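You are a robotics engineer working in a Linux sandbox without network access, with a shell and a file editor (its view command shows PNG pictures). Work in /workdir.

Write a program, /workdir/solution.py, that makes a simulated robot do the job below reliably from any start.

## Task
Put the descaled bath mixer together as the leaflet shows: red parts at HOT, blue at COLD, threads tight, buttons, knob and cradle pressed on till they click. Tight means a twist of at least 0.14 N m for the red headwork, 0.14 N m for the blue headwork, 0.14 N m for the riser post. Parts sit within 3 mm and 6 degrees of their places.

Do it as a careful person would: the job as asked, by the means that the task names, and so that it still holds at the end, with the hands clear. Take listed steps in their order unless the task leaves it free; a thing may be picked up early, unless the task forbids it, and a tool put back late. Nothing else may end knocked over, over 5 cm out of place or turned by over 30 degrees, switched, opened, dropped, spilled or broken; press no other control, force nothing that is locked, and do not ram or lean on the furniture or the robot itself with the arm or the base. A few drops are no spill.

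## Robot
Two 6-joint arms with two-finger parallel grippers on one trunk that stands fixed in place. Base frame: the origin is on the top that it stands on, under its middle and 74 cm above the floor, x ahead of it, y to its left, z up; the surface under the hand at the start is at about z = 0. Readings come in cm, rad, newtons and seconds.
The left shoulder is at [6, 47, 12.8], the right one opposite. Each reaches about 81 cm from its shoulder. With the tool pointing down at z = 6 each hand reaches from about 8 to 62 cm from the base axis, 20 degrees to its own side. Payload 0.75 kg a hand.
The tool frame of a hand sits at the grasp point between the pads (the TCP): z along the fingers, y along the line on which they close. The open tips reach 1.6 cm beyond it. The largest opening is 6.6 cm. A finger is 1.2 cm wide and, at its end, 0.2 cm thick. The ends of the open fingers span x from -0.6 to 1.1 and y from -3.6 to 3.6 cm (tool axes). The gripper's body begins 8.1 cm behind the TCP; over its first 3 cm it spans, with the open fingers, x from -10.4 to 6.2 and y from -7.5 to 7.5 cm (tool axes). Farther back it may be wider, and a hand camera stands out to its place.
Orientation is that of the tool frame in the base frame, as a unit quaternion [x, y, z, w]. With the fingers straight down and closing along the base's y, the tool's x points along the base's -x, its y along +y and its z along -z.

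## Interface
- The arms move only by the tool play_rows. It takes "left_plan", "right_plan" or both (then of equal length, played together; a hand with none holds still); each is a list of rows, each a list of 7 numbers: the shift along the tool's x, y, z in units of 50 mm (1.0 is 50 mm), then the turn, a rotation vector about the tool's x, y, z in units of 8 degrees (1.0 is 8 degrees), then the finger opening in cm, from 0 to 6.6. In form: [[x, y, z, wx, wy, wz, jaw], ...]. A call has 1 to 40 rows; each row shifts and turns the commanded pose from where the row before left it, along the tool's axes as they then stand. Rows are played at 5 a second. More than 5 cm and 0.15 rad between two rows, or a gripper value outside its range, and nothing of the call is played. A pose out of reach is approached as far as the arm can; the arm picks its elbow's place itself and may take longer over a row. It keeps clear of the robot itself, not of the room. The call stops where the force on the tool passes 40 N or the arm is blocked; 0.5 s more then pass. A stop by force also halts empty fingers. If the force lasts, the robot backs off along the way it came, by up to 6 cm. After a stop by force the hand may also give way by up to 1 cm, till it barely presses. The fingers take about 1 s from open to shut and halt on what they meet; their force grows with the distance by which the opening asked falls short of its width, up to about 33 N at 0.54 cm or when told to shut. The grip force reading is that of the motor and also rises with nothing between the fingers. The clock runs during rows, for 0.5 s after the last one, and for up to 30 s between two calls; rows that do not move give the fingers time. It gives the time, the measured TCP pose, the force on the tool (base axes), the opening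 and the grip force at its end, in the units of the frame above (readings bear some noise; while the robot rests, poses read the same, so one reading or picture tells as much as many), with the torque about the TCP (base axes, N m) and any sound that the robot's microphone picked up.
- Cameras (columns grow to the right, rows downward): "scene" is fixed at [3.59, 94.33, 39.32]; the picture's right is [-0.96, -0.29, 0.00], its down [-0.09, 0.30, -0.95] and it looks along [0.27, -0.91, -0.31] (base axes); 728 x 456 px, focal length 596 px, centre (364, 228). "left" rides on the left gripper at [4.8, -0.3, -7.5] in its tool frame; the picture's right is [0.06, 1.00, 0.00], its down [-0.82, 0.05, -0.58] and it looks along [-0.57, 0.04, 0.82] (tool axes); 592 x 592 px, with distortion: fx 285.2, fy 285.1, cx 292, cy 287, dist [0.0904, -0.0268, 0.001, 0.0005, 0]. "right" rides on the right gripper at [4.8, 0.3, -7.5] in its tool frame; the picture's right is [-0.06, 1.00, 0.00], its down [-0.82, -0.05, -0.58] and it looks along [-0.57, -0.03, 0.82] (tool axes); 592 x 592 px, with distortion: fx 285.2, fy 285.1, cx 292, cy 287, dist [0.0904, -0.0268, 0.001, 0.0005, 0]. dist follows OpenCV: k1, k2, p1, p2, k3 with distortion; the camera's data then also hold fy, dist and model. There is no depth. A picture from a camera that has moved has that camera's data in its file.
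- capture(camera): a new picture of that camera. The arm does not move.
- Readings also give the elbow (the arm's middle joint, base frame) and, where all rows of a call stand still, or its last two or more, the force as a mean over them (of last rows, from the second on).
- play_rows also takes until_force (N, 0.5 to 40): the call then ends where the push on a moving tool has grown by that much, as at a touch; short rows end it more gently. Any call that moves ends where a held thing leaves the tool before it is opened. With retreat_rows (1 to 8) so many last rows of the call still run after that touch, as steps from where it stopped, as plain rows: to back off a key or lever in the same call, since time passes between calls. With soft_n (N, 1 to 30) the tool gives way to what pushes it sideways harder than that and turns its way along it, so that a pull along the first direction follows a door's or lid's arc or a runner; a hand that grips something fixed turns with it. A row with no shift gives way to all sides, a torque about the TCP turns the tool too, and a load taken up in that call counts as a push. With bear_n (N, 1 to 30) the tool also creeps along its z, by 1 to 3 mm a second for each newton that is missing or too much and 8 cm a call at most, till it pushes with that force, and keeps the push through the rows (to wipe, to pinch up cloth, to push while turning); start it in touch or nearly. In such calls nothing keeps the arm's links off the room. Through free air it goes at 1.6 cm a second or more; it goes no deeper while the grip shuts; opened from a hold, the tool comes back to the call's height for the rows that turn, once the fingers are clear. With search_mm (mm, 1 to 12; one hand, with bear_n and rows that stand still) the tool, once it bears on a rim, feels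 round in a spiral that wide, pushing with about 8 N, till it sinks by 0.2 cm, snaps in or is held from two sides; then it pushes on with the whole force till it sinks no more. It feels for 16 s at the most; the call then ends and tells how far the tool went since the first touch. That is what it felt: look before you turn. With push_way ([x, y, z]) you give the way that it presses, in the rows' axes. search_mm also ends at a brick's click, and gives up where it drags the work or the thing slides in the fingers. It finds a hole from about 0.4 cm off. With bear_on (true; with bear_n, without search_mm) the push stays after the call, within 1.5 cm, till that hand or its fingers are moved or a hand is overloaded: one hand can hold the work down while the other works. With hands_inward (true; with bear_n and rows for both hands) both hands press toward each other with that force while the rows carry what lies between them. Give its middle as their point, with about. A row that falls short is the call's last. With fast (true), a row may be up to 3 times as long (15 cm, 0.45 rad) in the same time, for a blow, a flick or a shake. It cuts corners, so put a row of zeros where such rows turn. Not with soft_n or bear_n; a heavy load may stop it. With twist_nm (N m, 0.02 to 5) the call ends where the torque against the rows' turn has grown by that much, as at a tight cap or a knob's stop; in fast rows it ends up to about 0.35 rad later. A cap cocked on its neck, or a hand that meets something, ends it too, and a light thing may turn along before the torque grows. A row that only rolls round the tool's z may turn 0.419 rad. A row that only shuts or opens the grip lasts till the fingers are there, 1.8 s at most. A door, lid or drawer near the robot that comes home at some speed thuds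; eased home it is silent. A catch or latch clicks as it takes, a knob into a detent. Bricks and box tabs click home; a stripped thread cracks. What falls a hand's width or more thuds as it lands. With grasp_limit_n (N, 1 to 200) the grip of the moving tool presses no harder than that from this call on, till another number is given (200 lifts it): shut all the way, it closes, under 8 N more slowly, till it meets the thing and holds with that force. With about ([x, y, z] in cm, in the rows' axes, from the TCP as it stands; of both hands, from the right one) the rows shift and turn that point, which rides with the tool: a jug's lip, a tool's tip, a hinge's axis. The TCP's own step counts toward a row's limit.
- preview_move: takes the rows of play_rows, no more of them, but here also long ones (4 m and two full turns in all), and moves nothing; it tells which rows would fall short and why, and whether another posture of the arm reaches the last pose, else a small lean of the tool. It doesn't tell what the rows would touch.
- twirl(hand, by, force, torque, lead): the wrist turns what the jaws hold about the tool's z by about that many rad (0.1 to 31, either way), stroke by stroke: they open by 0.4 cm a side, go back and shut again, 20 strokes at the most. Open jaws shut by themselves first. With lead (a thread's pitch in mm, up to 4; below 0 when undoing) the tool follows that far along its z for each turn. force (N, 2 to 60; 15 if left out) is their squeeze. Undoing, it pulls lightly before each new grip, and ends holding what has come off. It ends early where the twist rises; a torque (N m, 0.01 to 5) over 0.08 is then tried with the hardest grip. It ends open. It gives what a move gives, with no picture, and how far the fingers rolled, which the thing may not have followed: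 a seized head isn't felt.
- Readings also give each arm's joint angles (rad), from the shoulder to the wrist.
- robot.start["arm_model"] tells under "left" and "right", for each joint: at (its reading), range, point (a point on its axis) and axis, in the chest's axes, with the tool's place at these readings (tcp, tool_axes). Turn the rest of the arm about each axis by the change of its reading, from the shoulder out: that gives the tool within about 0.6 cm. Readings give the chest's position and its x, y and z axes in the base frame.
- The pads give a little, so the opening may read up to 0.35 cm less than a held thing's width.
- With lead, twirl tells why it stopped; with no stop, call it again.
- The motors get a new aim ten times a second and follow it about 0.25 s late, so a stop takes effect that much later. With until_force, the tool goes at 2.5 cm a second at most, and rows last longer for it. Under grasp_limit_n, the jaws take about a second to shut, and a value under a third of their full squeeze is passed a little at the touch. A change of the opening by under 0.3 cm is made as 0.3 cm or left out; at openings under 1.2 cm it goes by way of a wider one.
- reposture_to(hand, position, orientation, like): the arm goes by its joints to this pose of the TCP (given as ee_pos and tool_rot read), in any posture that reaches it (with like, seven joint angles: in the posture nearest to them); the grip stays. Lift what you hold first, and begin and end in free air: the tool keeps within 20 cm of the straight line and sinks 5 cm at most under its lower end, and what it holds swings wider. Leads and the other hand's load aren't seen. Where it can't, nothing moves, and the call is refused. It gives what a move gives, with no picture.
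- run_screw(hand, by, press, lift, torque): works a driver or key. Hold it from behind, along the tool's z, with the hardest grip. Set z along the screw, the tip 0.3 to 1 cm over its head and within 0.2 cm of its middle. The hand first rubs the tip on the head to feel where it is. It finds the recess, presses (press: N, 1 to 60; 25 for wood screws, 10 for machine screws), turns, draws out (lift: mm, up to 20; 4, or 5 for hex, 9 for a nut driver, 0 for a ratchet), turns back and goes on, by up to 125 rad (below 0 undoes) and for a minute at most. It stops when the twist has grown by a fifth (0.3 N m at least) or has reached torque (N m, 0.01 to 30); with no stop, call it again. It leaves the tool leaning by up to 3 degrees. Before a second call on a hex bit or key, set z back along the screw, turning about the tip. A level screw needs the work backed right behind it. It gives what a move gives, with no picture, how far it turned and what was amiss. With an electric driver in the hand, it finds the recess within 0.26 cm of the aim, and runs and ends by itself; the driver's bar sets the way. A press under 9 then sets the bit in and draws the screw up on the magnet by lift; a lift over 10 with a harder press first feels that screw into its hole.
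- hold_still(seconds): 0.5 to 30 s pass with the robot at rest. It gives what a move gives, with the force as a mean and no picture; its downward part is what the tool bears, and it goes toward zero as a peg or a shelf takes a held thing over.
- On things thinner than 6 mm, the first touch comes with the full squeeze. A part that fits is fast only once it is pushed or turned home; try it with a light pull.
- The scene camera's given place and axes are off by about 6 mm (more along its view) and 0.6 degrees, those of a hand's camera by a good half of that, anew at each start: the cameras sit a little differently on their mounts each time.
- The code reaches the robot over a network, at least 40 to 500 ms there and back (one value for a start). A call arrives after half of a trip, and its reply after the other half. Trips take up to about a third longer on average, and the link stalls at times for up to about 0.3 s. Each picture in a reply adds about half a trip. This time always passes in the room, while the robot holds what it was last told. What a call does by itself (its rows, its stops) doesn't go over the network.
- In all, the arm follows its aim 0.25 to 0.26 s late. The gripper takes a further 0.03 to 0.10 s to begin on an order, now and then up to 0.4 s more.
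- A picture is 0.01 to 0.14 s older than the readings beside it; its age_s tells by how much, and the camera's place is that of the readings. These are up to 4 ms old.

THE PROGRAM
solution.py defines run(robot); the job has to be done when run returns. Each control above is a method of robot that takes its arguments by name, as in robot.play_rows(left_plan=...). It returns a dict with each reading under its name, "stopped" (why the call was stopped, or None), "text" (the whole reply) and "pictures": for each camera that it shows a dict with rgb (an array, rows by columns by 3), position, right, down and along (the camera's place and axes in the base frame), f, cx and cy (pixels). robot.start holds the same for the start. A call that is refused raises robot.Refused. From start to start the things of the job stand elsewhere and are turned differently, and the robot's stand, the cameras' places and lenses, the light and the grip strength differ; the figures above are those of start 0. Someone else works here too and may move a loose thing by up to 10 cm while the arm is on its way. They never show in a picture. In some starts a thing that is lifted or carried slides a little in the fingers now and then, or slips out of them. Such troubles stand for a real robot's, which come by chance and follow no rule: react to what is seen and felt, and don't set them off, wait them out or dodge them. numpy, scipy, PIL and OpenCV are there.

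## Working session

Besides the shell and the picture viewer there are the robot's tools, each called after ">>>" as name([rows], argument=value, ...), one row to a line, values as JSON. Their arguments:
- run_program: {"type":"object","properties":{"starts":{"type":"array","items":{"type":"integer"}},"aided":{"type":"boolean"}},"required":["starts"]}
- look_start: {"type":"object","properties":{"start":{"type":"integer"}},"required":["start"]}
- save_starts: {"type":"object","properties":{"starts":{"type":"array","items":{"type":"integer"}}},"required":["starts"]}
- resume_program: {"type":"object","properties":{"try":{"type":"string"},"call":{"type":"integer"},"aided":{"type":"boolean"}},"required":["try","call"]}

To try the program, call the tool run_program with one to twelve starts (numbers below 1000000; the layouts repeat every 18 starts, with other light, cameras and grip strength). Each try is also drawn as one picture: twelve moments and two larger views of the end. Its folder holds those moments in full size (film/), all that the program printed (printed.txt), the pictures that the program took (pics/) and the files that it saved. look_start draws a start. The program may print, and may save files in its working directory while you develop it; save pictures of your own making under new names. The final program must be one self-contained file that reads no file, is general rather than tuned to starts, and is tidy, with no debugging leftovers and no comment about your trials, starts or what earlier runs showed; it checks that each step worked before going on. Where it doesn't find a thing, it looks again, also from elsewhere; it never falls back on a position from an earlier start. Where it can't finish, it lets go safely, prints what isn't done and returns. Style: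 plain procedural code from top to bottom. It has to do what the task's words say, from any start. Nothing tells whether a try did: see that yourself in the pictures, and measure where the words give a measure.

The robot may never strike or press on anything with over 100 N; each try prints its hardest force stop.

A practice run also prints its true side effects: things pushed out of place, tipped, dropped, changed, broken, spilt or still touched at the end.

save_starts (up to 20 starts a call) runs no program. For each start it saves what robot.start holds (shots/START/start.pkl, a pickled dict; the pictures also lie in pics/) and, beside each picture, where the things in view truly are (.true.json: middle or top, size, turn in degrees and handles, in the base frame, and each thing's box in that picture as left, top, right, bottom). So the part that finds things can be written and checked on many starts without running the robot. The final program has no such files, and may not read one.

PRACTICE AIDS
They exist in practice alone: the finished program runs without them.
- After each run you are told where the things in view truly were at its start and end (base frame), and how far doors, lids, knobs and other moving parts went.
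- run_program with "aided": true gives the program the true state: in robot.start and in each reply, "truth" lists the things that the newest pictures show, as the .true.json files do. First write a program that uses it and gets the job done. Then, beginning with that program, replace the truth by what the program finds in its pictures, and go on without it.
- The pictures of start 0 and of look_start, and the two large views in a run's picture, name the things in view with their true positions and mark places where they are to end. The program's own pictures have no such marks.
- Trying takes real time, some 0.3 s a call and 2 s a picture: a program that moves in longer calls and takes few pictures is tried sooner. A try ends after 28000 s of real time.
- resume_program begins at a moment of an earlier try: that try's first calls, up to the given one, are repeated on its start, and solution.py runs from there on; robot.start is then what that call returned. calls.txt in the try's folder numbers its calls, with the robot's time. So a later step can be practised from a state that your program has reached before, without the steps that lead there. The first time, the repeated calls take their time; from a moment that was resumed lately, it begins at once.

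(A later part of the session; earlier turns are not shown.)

```bash
cd /workdir && cat src/p9_job.py
```

```text
# ---------------------------------------------------------------- the job
# For each step: the part, where it comes to rest on the mixer, how far above that it is clear of the mixer,
# how far above that it has to be in line, and what makes it fast.  A step that comes twice is checked again.

HOT, COLD = -9, 9
STEPS = [{"kind": kind, "place": vec(*place), "clear": clear, "mouth": mouth, "how": how}
         for kind, place, clear, mouth, how in (
             ("piston", (0, 0, 7.2), 1.9, 1.88, "drop"),
             ("jumper", (HOT, 0, 6.9), 1.6, 1.57, "drop"),
             ("jumper", (COLD, 0, 6.9), 1.6, 1.57, "drop"),
             ("red headwork", (HOT, 0, 8.27), 1.65, 1.63, "screw"),
             ("blue headwork", (COLD, 0, 8.27), 1.65, 1.63, "screw"),
             ("shroud", (HOT, 0, 8.55), 6.0, 3.15, "set"),
             ("shroud", (COLD, 0, 8.55), 6.0, 3.15, "set"),
             ("handle", (HOT, 0, 11.6), 2.9, 2.9, "set"),
             ("handle", (COLD, 0, 11.6), 2.9, 2.9, "set"),
             ("knob", (0, -5.6, 8.2), 1.0, 1.0, "press"),
             ("red button", (HOT, 0, 13.6), 0.9, 0.9, "press"),
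             ("handle", (HOT, 0, 11.6), 2.9, 2.9, "set"),
             ("blue button", (COLD, 0, 13.6), 0.9, 0.9, "press"),
             ("handle", (COLD, 0, 11.6), 2.9, 2.9, "set"),
             ("riser", (0, 0, 8.75), 1.7, 0.75, "screw"),
             ("cradle", (0, 0, 17.8), 1.2, 1.15, "press"),
             ("handset", (0.28, 0, 20.9), 2.5, 1.1, "set"))]
THREAD_DEPTH, THREAD_PITCH = 0.53, 0.18
AMPLE_TWIST, ENOUGH_TWIST = 0.34, 0.235

# The fingertips' height on a part and its width there: first for running it down, last for making it tight.
SCREW_HOLDS = {"headwork": [(1.15, 2.8)], "riser": [(3.4, 1.4), (1.05, 3.5)]}

# The handset is let go leaning on one side of the forks, so that it cannot roll in them.
LEANS = {"handset": (vec(0, 0.27, 0), rot_x(-0.035))}


def grasp(plan):
    """Takes hold of a part."""
    thing, hand, grip = plan["thing"], plan["hand"], plan["grip"]
    arm, opening = ARM[hand], plan["width"] + plan["spare"]
    JOB["tried"].append(plan["at"])
    work_with(hand)
    travel(hand, backed_off(plan["at"], 5), OPEN)
    on_thing = chain(inverse(thing["pose"]), plan["at"])
    sight_loose(thing, look(hand))
    tell(None, thing, "take")  #DEV
    at = chain(thing["pose"], on_thing)
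    slide(hand, backed_off(at, 2.5), jaw=opening, rest=2)
    for enough in (0.15, 0.25, 0.4):
        miss = slide(hand, at, free=False)
        if norm(miss) < enough or miss[2] > 0.7:
            break
    dbg("at part", 10 * miss, arm["force"])  #DEV
    if norm(miss) > 0.4:
        raise Setback("something is in the fingers' way")
    position, R = chain(inverse(tool(hand)), chain(at, inverse(grip)))
    set_jaw(hand, 0)
    dbg("opening", arm["opening"])  #DEV
    if not max(plan["width"] - 0.6, 0.25) < arm["opening"] < plan["width"] + 0.45:
        set_jaw(hand, opening)
        thing["lost"] = True
        raise Setback("the fingers did not shut on the part")
    centre, axis = position + R @ plan["point"], R @ plan["axis"]
    R = swing(axis, axis * vec(1, 0, 1)) @ R
    grip = inverse((centre * vec(1, 0, 1) - R @ plan["point"], R))
    arm.update(held=thing, plan=plan, grip=grip, squeezed=arm["opening"], misses=0)


def shove(thing):
    """Pushes a part that cannot be taken where it lies toward open ground."""
    plan = shoving_plan(thing) if points_of(thing)[:, 2].min() < BOARD_TOP + 0.5 else cheapest([])
    dbg("SHOVE", thing["kind"], plan["cost"], *([plan["hand"], plan["path"][0][0], plan["path"][-1][0], plan["path"][0][1][:, 2]] if "path" in plan else []))  #DEV
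    if plan["cost"] == np.inf:
        raise Setback(f"there is no way to take the {thing['kind']}")
    hand, (start, *_, end) = plan["hand"], plan["path"]
    JOB["tried"].append(start)
    work_with(hand)
    travel(hand, backed_off(start, 5), 0)
    for pose in (backed_off(start, 2), start, end):
        if norm(slide(hand, pose, step=0.4, free=False)) > 0.8:
            break
    relax(hand)
    rise(hand, 5)


def take(things, goal):
    """Takes up one of these parts, or first what is in its way, and lifts it clear."""
    plan = plan_fetch(things, goal)
    dbg("PLAN", goal["kind"], plan["cost"], *([] if plan["cost"] == np.inf else [plan["thing"]["kind"], "direct" if "place" in plan["goal"] else "relay", plan["hand"], plan["key"], middle_of(plan["thing"])]))  #DEV
    if plan["cost"] == np.inf:
        things[0]["lost"] = True
        if things[0].pop("just found", False):
            shove(things[0])
        return
    grasp(plan)
    rise(plan["hand"], 7 if plan["thing"]["pose"][0][2] > 6 else 4)


def bring(hand, seat, height, **manner):
    """Moves the held part to a height over its seat; tells by how much it misses that."""
    slide(hand, chain(shifted(seat, height * UP), ARM[hand]["grip"]), **manner)
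    miss = held_pose(hand)[0] - seat[0] - height * UP
    dbg("bring %.2f" % height, 10 * miss, ARM[hand]["force"])  #DEV
    return miss


def sight_work(hand, goal, anew=False):
    view = look(hand)
    sight_held(hand, view)
    if "place" in goal:
        sight_mixer(view, anew)


def check_grip(hand, goal, spin):
    """Makes sure that the held part, as it now sits in the fingers, can still be brought to its goal."""
    arm = ARM[hand]
    if put_cost(dict(arm["plan"], grip=arm["grip"]), goal, spin, solid(all_but(arm["held"]))) == np.inf:
        raise Setback("the part has moved in the fingers")


def check_upright(hand):
    if angle(held_pose(hand)[1][:, 2], UP) > 0.2:
        raise Setback("the part has tipped in the fingers")


def lower(hand, goal, spin):
    """Lowers the held part onto its seat.  Where it meets a rim, it is tried again at the likeliest place left."""
    arm = ARM[hand]
    spots = box_points((-0.45, -0.45, 0), (0.45, 0.45, 0), 0.05)
    passes = np.exp(-(norm(spots[:, None] - spots) / 0.13) ** 4)
    belief = np.exp(-0.5 * (norm(spots) / 0.11) ** 2) + 0.08 * np.exp(-0.5 * (norm(spots) / 0.25) ** 2)
    rim, aim, odds = goal["mouth"], np.zeros(3), belief
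    stem = mixer()["pose"][1] @ JOB.get(("stem", *goal["place"][:2]), np.zeros(3))
    for peck in range(9):
        seat = chain(seat_of(goal, spin), LEANS.get(goal["kind"], ORIGIN))
        floor = release_height(goal, spin, arm["grip"], arm["plan"]["width"])
        for _ in range(2):
            if norm(bring(hand, shifted(seat, aim + stem * (rim > 1)), rim + 0.35) / vec(0.09, 0.09, 0.3)) < 1:
                break
        first, last = max(rim - 0.45, floor - 0.3), floor - 0.3 * (floor == 0)
        for height in np.linspace(first, last, int(max(first - last, 0) / 0.8 + 0.9) + 1):
            miss = bring(hand, shifted(seat, aim + stem * (height > 1)), height, step=0.3, free=False)
            if miss[2] > 0.65 or miss[2] > 0.15 and arm["force"][2] > 6:
                break
        level = height + miss[2]
        if level < floor + (0.15 + 0.06 * peck if goal["how"] == "screw" else 0.4):
            return
        tell(hand, arm["held"], "blocked at %.2f" % level)  #DEV
        tried = (aim + miss) * vec(1, 1, 0)
        odds = (odds if abs(level - rim) < 0.6 else belief) * (1 - 0.9 * np.exp(-(norm(spots - tried) / 0.13) ** 4))
        bring(hand, shifted(seat, tried + stem * (level > 1)), level + 0.4)
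        sight_work(hand, goal)
        check_upright(hand)
        check_grip(hand, goal, spin)
        rim, aim = level, spots[(passes @ odds).argmax()]
    arm["misses"] += 1
    raise Setback(f"the {goal['kind']} does not go onto its seat")


def press_down(hand, point, forces):
    """Presses harder and harder until something clicks."""
    start = tool(hand)[0]
    for force in forces:
        if JOB["clicks"] or norm(tool(hand)[0] - start) > 0.6:
            break
        push(hand, -force * UP, point)
        dbg("push", force, 10 * (tool(hand)[0] - start), ARM[hand]["force"])  #DEV


def let_go(hand):
    """Opens the fingers as far as there is room, and lifts them off the part."""
    arm = ARM[hand]
    tree, width = solid(all_but(arm["held"])), arm["plan"]["width"]
    relax(hand)
    arm["held"]["pose"], arm["held"] = held_pose(hand), None
    set_jaw(hand, next((opening for opening in (OPEN, width + 2) if crowding([tool(hand)], opening, tree) < 0.5), width + 1))
    rise(hand, 3.5)
    if arm["jaw"] < OPEN:
        set_jaw(hand, OPEN)


def put(hand, goal, spin):
    """Brings the held part to a goal, lets go of it and looks where it then is."""
    arm = ARM[hand]
    thing, hover = arm["held"], chain(shifted(seat_of(goal, spin), (goal["clear"] + 0.9) * UP), arm["grip"])
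    backs = [hover[1] @ BACK_OFF * share for share in (1, 0.5)]
    poses = [shifted(hover, np.r_[back[:2], max(back[2], 0.7)]) for back in backs] + [shifted(hover, 0.7 * UP)]
    travel(hand, next((pose for pose in poses if strain(hand, pose) < np.inf), hover))
    sight_work(hand, goal, anew=True)
    JOB["tried"].append(chain(seat_of(goal, spin), arm["grip"]))
    check_grip(hand, goal, spin)
    bring(hand, seat_of(goal, spin), goal["clear"] + 0.9)
    if "pose" in goal:
        floor = release_height(goal, spin, arm["grip"], arm["plan"]["width"])
        for height in (0.3, -0.1 if floor else -0.25):
            bring(hand, seat_of(goal, spin), floor + height, step=0.3, free=False)
        thing["lost"] = True
        return let_go(hand)
    sight_work(hand, goal)
    JOB["clicks"] = 0
    lower(hand, goal, spin)
    if goal["how"] == "press" and tool(hand)[1][2, 2] < -0.85:
        press_down(hand, held_pose(hand)[0], (12,) if KINDS[thing["kind"]][1] else (12, 18, 24))
    if goal["how"] == "press" and not JOB["clicks"]:
        relax(hand)
        sight_held(hand, look(hand))
        check_upright(hand)
    let_go(hand)
    sight_seated(thing, goal, look(hand))
    if thing["kind"] == "handset":
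        find_again(thing)


def sight_seated(thing, goal, view, depth=0.0):
    """Looks at a part that should be on its seat, or that much deeper."""
    tell(None, thing, "seated")  #DEV
    sight_mixer(view)
    seat = seat_of(goal)[0] - depth * UP, levelled(thing["pose"][1])
    sight_part(thing, view, [seat, thing["pose"]], [0.12, 0.12, 0.15, 0.04, 0.04, 0.06])


def is_seated(thing, goal):
    position, R = chain(inverse(seat_of(goal)), thing["pose"])
    height = position[2] - np.clip(position[2], -THREAD_DEPTH * (goal["how"] == "screw"), 0.12 * (goal["how"] == "drop"))
    tries = min(len(JOB["tried"]), 8)
    limits = vec(0.15 + 0.015 * tries if thing["kind"] == "handset" else 0.27, 0.3, 0.05 + 0.005 * tries + 0.1 / size_of(thing))
    dbg("seat?", position, np.degrees([angle(R[:, 2], UP), out_of_line(thing, goal)]))  #DEV
    clicked = goal["how"] == "press" and JOB["clicks"]
    return (vec(norm(position[:2]), abs(height), angle(R[:, 2], UP)) < limits * (2 if clicked else 1)).all()


def out_of_line(thing, goal):
    """How far a part with arms is turned about its own axis from the nearest way in which it is to stand."""
    R, period = seat_of(goal)[1].T @ thing["pose"][1], 2 * np.pi / len(spins_of(thing["kind"], goal))
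    return ((np.arctan2(R[1, 0], R[0, 0]) + period / 2) % period - period / 2) * (period > 1)


def turn_into_line(thing, goal):
    """Turns a part on its seat."""
    tree, options = solid(all_but(thing)), []
    for option in pick_options(thing, THINGS):
        hand, end = option["hand"], chain(chain(thing["pose"], (0 * UP, rot_z(-out_of_line(thing, goal)))), option["grip"])
        if strain(hand, end) < np.inf and abs(joints_for(hand, end) - joints_for(hand, option["at"])).max() < 2:
            cost = option["cost"] + strain(hand, end) + crowding([end], option["width"] + 1, tree)
            options.append(dict(option, cost=cost + 0.01 * norm(tool(hand)[0] - end[0]), thing=thing, goal=goal, spin=0))
    plan = cheapest(options)
    dbg("TURN", thing["kind"], plan["cost"], np.degrees(out_of_line(thing, goal)))  #DEV
    if plan["cost"] == np.inf:
        raise Setback(f"there is no way to turn the {thing['kind']}")
    hand = plan["hand"]
    grasp(plan)
    sight_work(hand, goal, anew=True)
    thing["pose"] = held_pose(hand)
    slide(hand, chain(chain(thing["pose"], (0 * UP, rot_z(-out_of_line(thing, goal)))), ARM[hand]["grip"]), free=False)
    let_go(hand)
    sight_seated(thing, goal, look(hand))


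def press(thing, goal):
    """Presses a part home with the shut fingertips."""
    tree, points, options = solid(THINGS), thing["shape"]["centres"], []
    top = points[norm(points[:, :2]) < 0.5, 2].max()
    hover = points[:, 2].max() - top + 2
    for hand, yaw, lean in product(HANDS, np.arange(12) * np.pi / 6, (0, 0.2, 0.4, 0.6)):
        R = rot_z(yaw) @ rot_x(lean) @ DOWN
        at = seat_of(goal)[0] + top * UP - R @ TIP, R
        cost = effort(hand, [at, shifted(at, hover * UP)]) + 3 * lean + crowding([shifted(at, 0.6 * UP)], 0, tree)
        options.append({"cost": cost + 0.01 * norm(gap(tool(hand), at) * vec(1, 1, 1, 5, 5, 5)), "hand": hand, "at": at})
    plan = cheapest(options)
    dbg("PRESS", plan["cost"], plan["hand"], plan["at"][1][:, 2])  #DEV
    if plan["cost"] == np.inf:
        raise Setback("the part's top is out of reach")
    hand, R = plan["hand"], plan["at"][1]
    JOB["tried"].append(plan["at"])
    work_with(hand)
    travel(hand, shifted(plan["at"], hover * UP), OPEN)
    sight_seated(thing, goal, look(hand))
    at = seat_of(goal)[0] + top * UP - R @ TIP, R
    set_jaw(hand, 0)
    slide(hand, shifted(at, 0.8 * UP))
    for height in (0.3, -0.3):
        slide(hand, shifted(at, height * UP), step=0.3, free=height > 0)
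    press_down(hand, at[0] + R @ TIP, (16, 22, 27, 31, 35))
    relax(hand)
    rise(hand, hover + 0.5)
    set_jaw(hand, OPEN)
    sight_seated(thing, goal, look(hand))


def roll(hand, by, step=0.29, **options):
    """Turns the last joint alone."""
    turns = [*np.linspace(0, by, int(abs(by) / step) + 2)[1:], by]
    return send(hand, [commanded(hand) + vec(0, 0, 0, 0, 0, turn) for turn in turns], **options)


def screwing_plan(thing, goal):
    """The hand that screws a part down, and the readings of its last joint between which it has room."""
    height, width = SCREW_HOLDS[thing["kind"].split()[-1]][0]
    tree, options, turns = solid(all_but(thing)), [], np.arange(-11, 12) * np.pi / 12
    for hand in HANDS:
        q = joints_for(hand, (seat_of(goal)[0] + (height + TIP[2]) * UP, DOWN))
        if q is not None:
            poses = [true_tool(hand, np.r_[q[:5], turn], ARM[hand]["play"]) for turn in turns]
            free = room(poses, *hand_points(width + 1.5), tree) > 0.6
            for count, first in product((21, 17, 13, 9, 5), range(len(turns))):
                if free[first:first + count + 1].sum() > count:
                    cost = strain(hand, poses[first]) + 8 / count + 0.01 * norm(tool(hand)[0] - poses[0][0])
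                    options.append({"cost": cost, "hand": hand, "at": poses[first], "ends": turns[[first, first + count]]})
    return cheapest(options)


def twist(hand):
    """The torque, in N m, with which the wrist turns a thread in."""
    return -ARM[hand]["torque"] @ forward(hand, ARM[hand]["q"])[1][:, 2]


def tighten(hand, end, width):
    """Turns on in small steps till the twist is ample; gives the most twist that lasted for two of them."""
    arm, twists = ARM[hand], [0, 0]
    while len(twists) < 30 and arm["q"][5] < end and arm["opening"] > width - 0.45 and min(twists[-2:]) < AMPLE_TWIST:
        roll(hand, 0.035 if twists[-1] < AMPLE_TWIST else 0.012)
        twists.append(twist(hand))
        if len(twists) > 7 and np.median(twists[-5:]) < 0.12:
            break
    dbg("twist", arm["q"][5], arm["opening"], [round(100 * t) for t in twists[2:]], arm["force"])  #DEV
    return max(map(min, twists, twists[1:]))


def turn_in(hand, thing, goal, first, last):
    """Turns the part under the hand in, stroke by stroke; gives the twist that it was made tight with."""
    arm, holds = ARM[hand], SCREW_HOLDS[thing["kind"].split()[-1]]
    across = thing["pose"][1][:, 1] @ tool(hand)[1]
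    flats, turned, twists, snug = arm["q"][5] + np.arctan2(-across[0], across[1]), 0, [0], False
    for _ in range(int(32 / (last - first)) + 6):
        height, width = holds[-1 if snug else 0]
        set_jaw(hand, width + 1.3)
        if snug:
            slide(hand, shifted(tool(hand), 0.4 * UP))
        roll(hand, first + (flats - first) % (np.pi / 3) - arm["q"][5])
        sight_mixer(look(hand))
        sunk = THREAD_DEPTH if snug else min(turned / 2 / np.pi * THREAD_PITCH, THREAD_DEPTH)
        at = seat_of(goal)[0] + (height + TIP[2] - sunk) * UP, levelled(tool(hand)[1] @ DOWN) @ DOWN
        if norm(slide(hand, at, step=0.6, free=not snug) / vec(0.1, 0.1, 1 if snug else 0.25)) > 1:
            slide(hand, at, free=not snug)
        set_jaw(hand, 0)
        dbg("stroke", 10 * (tool(hand)[0] - at[0]), arm["opening"], twist(hand), arm["force"])  #DEV
        if arm["opening"] < width - 0.6:
            break
        slide(hand, shifted(tool(hand), -(0.3 if snug else 0.1) * UP), free=False)
        stroke = last - arm["q"][5]
        ran = roll(hand, stroke, 0.09 if snug or turned + stroke > 17 else 0.29, twist_nm=0.12)
        dbg("rolled", ran, stroke - last + arm["q"][5], 10 * (tool(hand)[0] - at[0]), arm["opening"], twist(hand), arm["force"])  #DEV
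        if (not ran or twist(hand) > 0.14) and (height, width) == holds[-1]:
            twists.append(tighten(hand, last + 0.1, width))
        if twists[-1] >= AMPLE_TWIST or sum(vec(*twists) > ENOUGH_TWIST) >= 3:
            break
        flats, turned = arm["q"][5], turned + stroke - last + arm["q"][5]
        snug = len(holds) > 1 and (snug or not ran or turned > 22)
    relax(hand)
    set_jaw(hand, width + 1.3)
    return max(twists)


def screw(thing, goal):
    """Screws a part down; tells whether it got tight."""
    plan = screwing_plan(thing, goal)
    if plan["cost"] == np.inf:
        raise Setback("the thread is out of reach")
    hand = plan["hand"]
    dbg("SCREW", hand, plan["cost"], plan["ends"])  #DEV
    work_with(hand)
    travel(hand, true_tool(hand, lifted(hand, joints_for(hand, plan["at"]), 1), ARM[hand]["play"]), OPEN)
    sight_seated(thing, goal, look(hand))
    reached = turn_in(hand, thing, goal, *plan["ends"])
    rise(hand, 3.5)
    set_jaw(hand, OPEN)
    sight_seated(thing, goal, look(hand), THREAD_DEPTH)
    return reached > ENOUGH_TWIST and (thing["pose"][0] - seat_of(goal)[0])[2] < 0.3 - THREAD_DEPTH


def deliver(hand, goal):
    """Brings the held part to the goal, or sets it down where it can be taken up better."""
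    arm = ARM[hand]
    thing, plan = arm["held"], arm["plan"]
    if plan.pop("thing", None) is None:
        arm["misses"] += 1
        plans = second_plans(hand, goal if thing["kind"] == goal.get("kind") else None)
        plan = next((plan for plan in plans if plan["cost"] < np.inf), {"cost": np.inf})
        dbg("REPLAN", plan["cost"], "place" in plan.get("goal", ()))  #DEV
    if plan["cost"] == np.inf:
        raise Setback(f"there is no way to set the {thing['kind']} down")
    put(hand, plan["goal"], plan["spin"])


def make_fast(thing, goal):
    """Does the next thing that a part on its seat needs; tells whether that was the last."""
    askew, turnable = abs(out_of_line(thing, goal)), KINDS[thing["kind"]][1] > 1 and not JOB["clicks"] and JOB["turns"] < 5
    if turnable and askew > (0.035 if goal["how"] == "press" else 0.055) + 0.008 * JOB["turns"]:
        JOB["turns"] += 1
        turn_into_line(thing, goal)
    elif goal["how"] == "press" and not JOB["clicks"]:
        press(thing, goal)
    elif goal["how"] != "screw" or screw(thing, goal):
        if askew > np.radians(6):
            print(f"Not done: the {thing['kind']} stands {np.degrees(askew):.0f} degrees askew.")
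        join_to_mixer(thing, goal)
        return True
    return False


def advance(goal):
    """Does the next thing that a step needs; tells whether the step is then done."""
    lost = [thing for thing in [mixer()] + THINGS if thing.get("lost")]
    holding = [hand for hand in HANDS if ARM[hand]["held"]]
    things = [thing for thing in THINGS if thing["kind"] == goal["kind"]]
    begun = [thing for thing in things if norm(thing["pose"][0] - seat_of(goal)[0]) < 4]
    if lost:
        find_again(lost[0])
    elif holding:
        deliver(holding[0], goal)
    elif tuple(goal["place"]) in JOB["fitted"]:
        check_again(goal)
    elif not things:
        find([goal["kind"]], look_all_over() + look_all_over(), *TABLE)
    elif begun and is_seated(begun[0], goal):
        return make_fast(begun[0], goal)
    elif begun and not begun[0].get("just found"):
        find_again(begun[0])
    else:
        take(begun or things, goal)
    return False


def reshape_mixer():
    mixer()["shape"] = joined(KINDS["mixer"][0], *[moved(KINDS[kind][0], pose) for kind, pose in JOB["fitted"].values()])


def join_to_mixer(thing, goal):
    """Makes a part that is in place a piece of the mixer's shape."""
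    position, R = chain(inverse(mixer()["pose"]), thing["pose"])
    place = goal["place"] - THREAD_DEPTH * (goal["how"] == "screw") * UP
    offset = 0.6 * (position - place) * vec(1, 1, 0) * (goal["kind"] == "jumper")
    JOB["stem", place[0], place[1]] = offset
    JOB["fitted"][tuple(goal["place"])] = thing["kind"], (place + offset, levelled(R))
    THINGS[:] = all_but(thing)
    reshape_mixer()


def check_again(goal):
    """Makes a part that was put in place earlier a thing of its own again, and looks at it."""
    kind, pose = JOB["fitted"].pop(tuple(goal["place"]))
    reshape_mixer()
    THINGS.append(new_thing(kind, chain(mixer()["pose"], pose)))
    sight_seated(THINGS[-1], goal, look(min(HANDS, key=lambda hand: norm(tool(hand)[0] - seat_of(goal)[0]))))


def withdraw():
    """After a setback, notes a part that has slipped out, and lifts the hand that was at work."""
    for hand in HANDS:
        arm = ARM[hand]
        if arm["held"] and arm["opening"] < arm["squeezed"] / 2:
            arm["held"].update(pose=held_pose(hand), lost=True)
            arm["held"] = None
        below = [shifted(tool(hand), -depth * UP) for depth in np.arange(0, 3.1, 0.75)]
        if room(below, *laden_points(hand, arm["opening"]), solid(all_but(arm["held"]))).min() < 1:
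            if not arm["held"] and arm["jaw"] < arm["opening"]:
                set_jaw(hand, arm["opening"] + 1)
            rise(hand, 6.5 if arm["held"] else 4)


def install(goal):
    """Works at a step until it is done; gives what keeps it from being done, if anything."""
    JOB.update(tried=[], clicks=0, turns=0)
    searches, trouble, upset = JOB["searches"], "it could not be made fast", False
    for _ in range(24):
        snapshot(goal)  #DEV
        if JOB["searches"] > searches + 5:
            return "a thing was not found"
        try:
            if upset:
                upset = False
                withdraw()
            if advance(goal):
                return None
        except Setback as setback:
            dbg("SETBACK", setback)  #DEV
            trouble, upset = str(setback), True
    return trouble


def clear_hands():
    """Sets down what is still held and takes both hands away."""
    for hand in HANDS:
        for _ in range(3):
            try:
                withdraw()
                if ARM[hand]["held"]:
                    ARM[hand]["plan"].pop("thing", None)
                    deliver(hand, {})
                park(hand)
                break
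            except Setback as setback:
                print("While clearing the hands:", setback)


def run(robot):
    begin(robot)
    todo = list(STEPS)
    try:
        trouble = resume(todo) and None if RESUME else None if survey() else "the mixer was not found"  #DEV
        """  #DEV
        trouble = None if survey() else "the mixer was not found"
        """  #DEV
    except Setback as setback:
        trouble = str(setback)
    while todo and not trouble:
        trouble = install(todo[0])
        todo = todo if trouble else todo[1:]
        dbg("DONE", len(STEPS) - len(todo), trouble)  #DEV
    if THINGS:
        clear_hands()
    if todo:
        print(f"Not done ({trouble}):", ", ".join(step["kind"] for step in todo))
```

```bash
cd /workdir && cat src/p2_motion.py && sed -n 1,60p src/p3_calib.py
```

```text
# ---------------------------------------------------------------- moving the arms
# The joints are soft and have friction: a joint only follows once its command is a band's width
# ahead of it.  "lag" is how far each command is ahead, and every move makes up for it.

STIFFNESS = vec(43, 265, 227, 10.4, 37, 10.4)


def friction(hand, q):
    """The middle and the half width of the band by which each command may lead its joint."""
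    load = weight_torques(hand, q)
    return (vec(0, -2.9 * load[1], 0, 22 * load[3], 5 * load[4], 0) / 1000,
            vec(1.7, 8.5 + 1.7 * abs(load[1]), 5.5, 1.8, 3.0, 3.5) / 1000)


def take_readings(reply):
    for hand in HANDS:
        arm = ARM[hand]
        q = solve(hand, read_pose(hand, reply))
        joints = vec(*reply[hand + "_joint angles"])[arm["used"]] * arm["signs"]
        q = joints if q is None or abs(q - joints).max() > 0.02 else q
        arm["play"] = np.clip(arm["play"] + (q - arm.get("q", q)) / 0.003, -1, 1)
        arm.update(q=q, opening=reply[hand + "_opening"], force=vec(*reply[hand + "_ft_force"]),
                   torque=vec(*reply[hand + "_torque"]))
    JOB["clicks"] += any(sound in str(reply.get("heard")) for sound in ("snap", "click"))
    reply.get("heard") and dbg("HEARD", reply["heard"])  #DEV


def tool(hand):
    """Where the tool truly is."""
    return true_tool(hand, ARM[hand]["q"], ARM[hand]["play"])


def joints_for(hand, pose):
    """The joint readings at which the tool truly is at this pose."""
    q = solve(hand, chain(inverse(JOB["level"]), pose))
    if q is None:
        return None
    return q - joint_error(hand, q - ARM[hand]["cal"][:6], ARM[hand]["play"])


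def send(hand, aims, jaw=None, **options):
    """Plays a row for each commanded set of joint angles."""
    arm = ARM[hand]
    arm["jaw"] = arm["jaw"] if jaw is None else float(np.clip(jaw, 0, OPEN))
    last = commanded(hand)
    pose, rows = forward(hand, last), []
    for aim in aims:
        whole = gap(forward(hand, aim), pose)
        count = int(max(norm(whole[:3]) / 4.0, norm(whole[3:]) / 0.125)) + 1
        if abs(aim - last)[:5].max() < 1e-9:
            count = int(abs(aim - last)[5] / 0.3) + 1
        for k in range(1, count + 1):
            new = forward(hand, last + (aim - last) * k / count)
            step = chain(inverse(pose), new)
            rows.append([*map(float, np.r_[step[0] / 5, np.degrees(rotvec(step[1])) / 8]), arm["jaw"]])
            pose = new
        last = aim
    for k in range(0, len(rows), 40):
        try:
            reply = JOB["robot"].play_rows(**{hand + "_plan": rows[k:k + 40]}, **options)
        except JOB["robot"].Refused as refusal:
            raise Setback(f"a move was refused: {refusal}")
        take_readings(reply)
        arm["lag"] = np.zeros(6) if reply["stopped"] else last - arm["q"] - friction(hand, arm["q"])[0]
        reply["stopped"] and dbg("stopped", reply["stopped"])  #DEV
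        if reply["stopped"] and options:
            return False
        if reply["stopped"] or arm["held"] and arm["opening"] < arm["squeezed"] / 2:
            raise Setback(reply["stopped"] or "the part slipped out")
    return True


def follow(hand, path, jaw=None, rest=1, free=True):
    """Takes the joints through a list of readings, making up for their friction."""
    arm = ARM[hand]
    at, aims = arm["q"].copy(), []
    side = np.clip(arm["lag"] / friction(hand, at)[1], -1, 1)
    driven = np.zeros(6, bool)
    for q in path:
        moves = abs(q - at) > 0.0006
        side, at, driven = np.where(moves, np.sign(q - at), side), np.where(moves, q, at), driven | moves
        middle, band = friction(hand, at)
        aims.append(at + middle + side * band)
    start = arm["q"]
    send(hand, aims + aims[-1:] * rest, jaw)
    dbg("follow", hand, np.round(1000 * (arm["q"] - start)), np.round(1000 * (arm["q"] - at), 1), level=2)  #DEV
    if free:
        went = driven & (abs(arm["q"] - start) > 0.0012) | (abs(arm["lag"]) > band) & (abs(arm["lag"]) < band + 0.02)
        arm["lag"] = np.where(went, np.where(driven, side, np.sign(arm["lag"])) * band, arm["lag"])


def joint_line(hand, start, end):
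    count = 1
    while True:
        path = [start + (end - start) * k / count for k in range(count + 1)]
        poses = [forward(hand, q) for q in path]
        steps = np.array([gap(a, b) for a, b in zip(poses, poses[1:])])
        over = max(norm(steps[:, :3]).max() / 3.2, norm(steps[:, 3:]).max() / 0.11)
        if over <= 1:
            return path[1:]
        count = max(count + 1, int(count * over))


def straight_line(hand, start, end, step=1.5):
    """Joint readings along a straight line between two true poses; None where it leaves the arm's reach."""
    whole = gap(end, start)
    count = int(max(norm(whole[:3]) / step, norm(whole[3:]) / 0.08)) + 1
    path = [joints_for(hand, nudged(start, whole * k / count)) for k in range(1, count + 1)]
    return None if any(q is None for q in path) else path


def commanded(hand):
    return ARM[hand]["q"] + friction(hand, ARM[hand]["q"])[0] + ARM[hand]["lag"]


def slide(hand, pose, step=1.0, **manner):
    """Moves the tool straight to a pose; tells by how much it misses it."""
    path = straight_line(hand, tool(hand), pose, step)
    if path is None:
        raise Setback("a pose is out of reach")
    follow(hand, path, **manner)
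    return tool(hand)[0] - pose[0]


def rise(hand, height):
    """Lifts the tool straight up, or from the shoulder where the arm does not reach that far."""
    q = ARM[hand]["q"]
    for straight in (height, height / 2, height / 4, 0):
        pose = shifted(tool(hand), straight * UP) if ARM[hand]["held"] else backed_off(tool(hand), straight)
        if strain(hand, pose) < np.inf or not straight:
            path = straight_line(hand, tool(hand), pose) or [q]
            swung = joint_line(hand, path[-1], path[-1] - vec(0, (height - straight) / 45, 0, 0, 0, 0))
            return follow(hand, path + swung)


def push(hand, force, point):
    """Leans on what the tool touches at a point, by leading the joints as far as that force bends them."""
    q = ARM[hand]["q"]
    middle, band = friction(hand, q)
    torques = jacobian(hand, q, point + forward(hand, q)[0] - tool(hand)[0])[:3].T @ force / 100
    start, end = commanded(hand), q + middle + torques / STIFFNESS + band / 2 * np.tanh(torques / STIFFNESS / band)
    send(hand, [start + (end - start) * min(k / 4, 1) for k in range(1, 7)])


def relax(hand):
    """Takes the load off what the tool touches."""
    send(hand, [commanded(hand) - ARM[hand]["lag"]])


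def set_jaw(hand, opening):
    send(hand, [commanded(hand)] * 2, opening)


def look(hand):
    reply = JOB["robot"].capture(camera=hand)
    view = make_view(hand, reply["pictures"][hand], ARM[hand]["opening"])
    stash("view", tag="look" if THINGS else "survey", hand=hand, q=view["q"], play=view["play"], jaw=view["jaw"], grip=ARM[hand].get("grip"), held=ARM[hand]["held"] and ARM[hand]["held"]["kind"], things=[(t["kind"], t["pose"]) for t in THINGS], cal={h: ARM[h]["cal"] for h in HANDS}, level=JOB["level"])  #DEV
    return view


def begin(robot):
    JOB["robot"] = robot
    read_arm_model(robot.start)
    take_readings(robot.start)
    for hand in HANDS:
        read_camera(hand, robot.start)
        ARM[hand].update(lag=np.zeros(6), jaw=min(OPEN, ARM[hand]["opening"]), held=None)


def camera_at(hand, place, yaw, lean=0.0, side=0.0):
    """The tool pose with the camera at a place, looking toward yaw, leaning up and sideways."""
    R = rot_z(yaw) @ rot_y(-lean) @ rot_x(side) @ DOWN
    return place - R @ ARM[hand]["mount"][0], R


# ---------------------------------------------------------------- pictures and self-calibration

CAL_SPREAD = np.r_[0.02, 0.02, 0.02, 0.07, 0.04, 0.07,
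                   1e-5, 0.002, 0.005, 0.012, 0.012, 1e-5,
                   [0.0015] * 6, [0.3] * 3, [0.004] * 3]
VIEW_SPREAD = np.r_[[0.04] * 3, [0.0015] * 3]


def read_pose(hand, reply):
    return vec(*reply[hand + "_ee_pos"]), Rotation.from_quat(reply[hand + "_tool_rot"]).as_matrix()


def picture_pose(picture):
    axes = np.array([picture["right"], picture["down"], picture["along"]]).T
    return vec(*picture["position"]), Rotation.from_matrix(axes).as_matrix()


def read_camera(hand, start):
    picture = start["pictures"][hand]
    height, width = picture["rgb"].shape[:2]
    K = np.array([[picture["f"], 0, picture["cx"]], [0, picture.get("fy", picture["f"]), picture["cy"]], [0, 0, 1]])
    ideal = K.copy()
    ideal[1, 1] = K[0, 0]
    maps = cv2.initUndistortRectifyMap(K, vec(*picture.get("dist", [0] * 5)), None, ideal, (width, height), cv2.CV_32FC1)
    ARM[hand].update(
        mount=chain(inverse(read_pose(hand, start)), picture_pose(picture)), f=K[0, 0], centre=K[:2, 2], maps=maps,
        inside=(maps[0] > 2) & (maps[0] < width - 3) & (maps[1] > 2) & (maps[1] < height - 3))


def make_view(hand, picture, jaw):
    arm = ARM[hand]
    view = {"hand": hand, "jaw": jaw, "play": arm["play"].copy(),
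            "q": solve(hand, chain(picture_pose(picture), inverse(arm["mount"]))),
            "rgb": cv2.remap(picture["rgb"], *arm["maps"], cv2.INTER_CUBIC, borderMode=cv2.BORDER_REPLICATE)}
    view["camera"] = expected_camera(view)
    return view


def expected_camera(view):
    return chain(true_tool(view["hand"], view["q"], view["play"]), camera_mount(view["hand"]))


def project(view, points):
    """Pixels and depths of points that are given in the camera's frame."""
    arm = ARM[view["hand"]]
    depth = np.maximum(points[..., 2], 0.5)
    return arm["f"] * points[..., :2] / depth[..., None] + arm["centre"], depth


def sight(view, pixels):
    """The directions in which pixels look, in the base frame."""
    arm = ARM[view["hand"]]
    flat = (pixels - arm["centre"]) / arm["f"]
    return unit(np.concatenate([flat, np.ones_like(flat[..., :1])], -1) @ view["camera"][1].T)


def find_features(view):
    grey = cv2.cvtColor(view["rgb"], cv2.COLOR_RGB2GRAY)
```

```bash
cd /workdir && grep -n "SURVEY" -A14 src/p3_calib.py | tail -40; cat t_231b.py; cat t_234.py; sed -n '/def load_final/,$p' lib.py
```

```text
208:SURVEY = ((13, 30, 29, 0, -5, 0), (19, 37, 27, -90, 5, 10), (27, 33, 30, 0, -12, -12), (37, 40, 28, -60, -5, 0),
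209-          (41, 30, 29, 30, -15, 0), (40, 25, 27, 122, -5, -8), (29, 13, 28, 80, 0, 0), (21, 7, 29, 5, -8, 0),
210-          (29, 13, 29, -65, -5, 5))
211-
212-
213-def survey_poses(hand):
214-    """Views over the hand's half of the table that also work all of its joints."""
215-    s = np.sign(ARM[hand]["shoulder"][1])
216-    return [camera_at(hand, vec(x, s * y, z), *np.radians([s * yaw, lean, s * side]))
217:            for x, y, z, yaw, lean, side in SURVEY]
from t_231 import *
loud(3)
V=[final_view(run,n) for n in (610,612,614,616)]
lib.look_round=lambda s:V; lib.look_all_over=lambda:[]
t0=time.time(); find_again(mixer()); print(time.time()-t0, mixer()['pose'][0],deg(rotvec(mixer()['pose'][1])),r['pose'][0])
from lib import *
import lib
run='026_start234'; load_final(run); loud(1)
for t in THINGS: print(t['kind'],middle_of(t),end='; ')
THINGS[:]=[t for t in THINGS if t['kind']!='piston']
N=[n for n in final_numbers(run) if n>=74]; print(N[:110])
def d(*a,**k):
    if a[0]=='guess' and a[3]>0.3: print(*a)
lib.dbg=d
for a,b in ((0,18),(18,54)):
    V=[final_view(run,n) for n in N[a:b]]; t0=time.time(); m=find(['piston'],V,*TABLE); print(a,b,m,time.time()-t0)
    if not m:
        t=THINGS.pop(); mont([overlay(v,t['shape'],t['pose'],300,3) for v in best_views(t,V,5)],'v/a.png',5)
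def load_final(run,fresh=False):
    """redo the survey of a run of the final build from its pictures"""
    st=pickle.load(open(f'/workdir/shots/{run.split("start")[1]}/start.pkl','rb'))
    class Rb: start=st
    begin(Rb); f=f'/workdir/runs/{run}/survey.pkl'; G=globals()
    if fresh or not os.path.exists(f):
        N=iter(final_numbers(run)); keep={k:G[k] for k in('look','follow','work_with','travel')}
        G.update(look=lambda h:final_view(run,next(N)),follow=lambda *a,**k:0,work_with=lambda h:0,travel=lambda *a:0)
        survey(); G.update(keep)
        pickle.dump(({h:{k:ARM[h][k] for k in('cal','wood')} for h in HANDS},THINGS,{k:v for k,v in JOB.items() if k!='robot'}),open(f,'wb'))
    A,T,J=pickle.load(open(f,'rb'))
    for h in HANDS: ARM[h].update(A[h])
    THINGS[:]=T; JOB.update(J)
def show(*a): pass
def tell(*a): pass
def loud(level=1):
    def d(*a,**k):
        if k.get('level',1)<=level: print(*[('%.3g'%x if isinstance(x,(float,np.floating)) else x) for x in a],flush=True)
    globals()['dbg']=d
```

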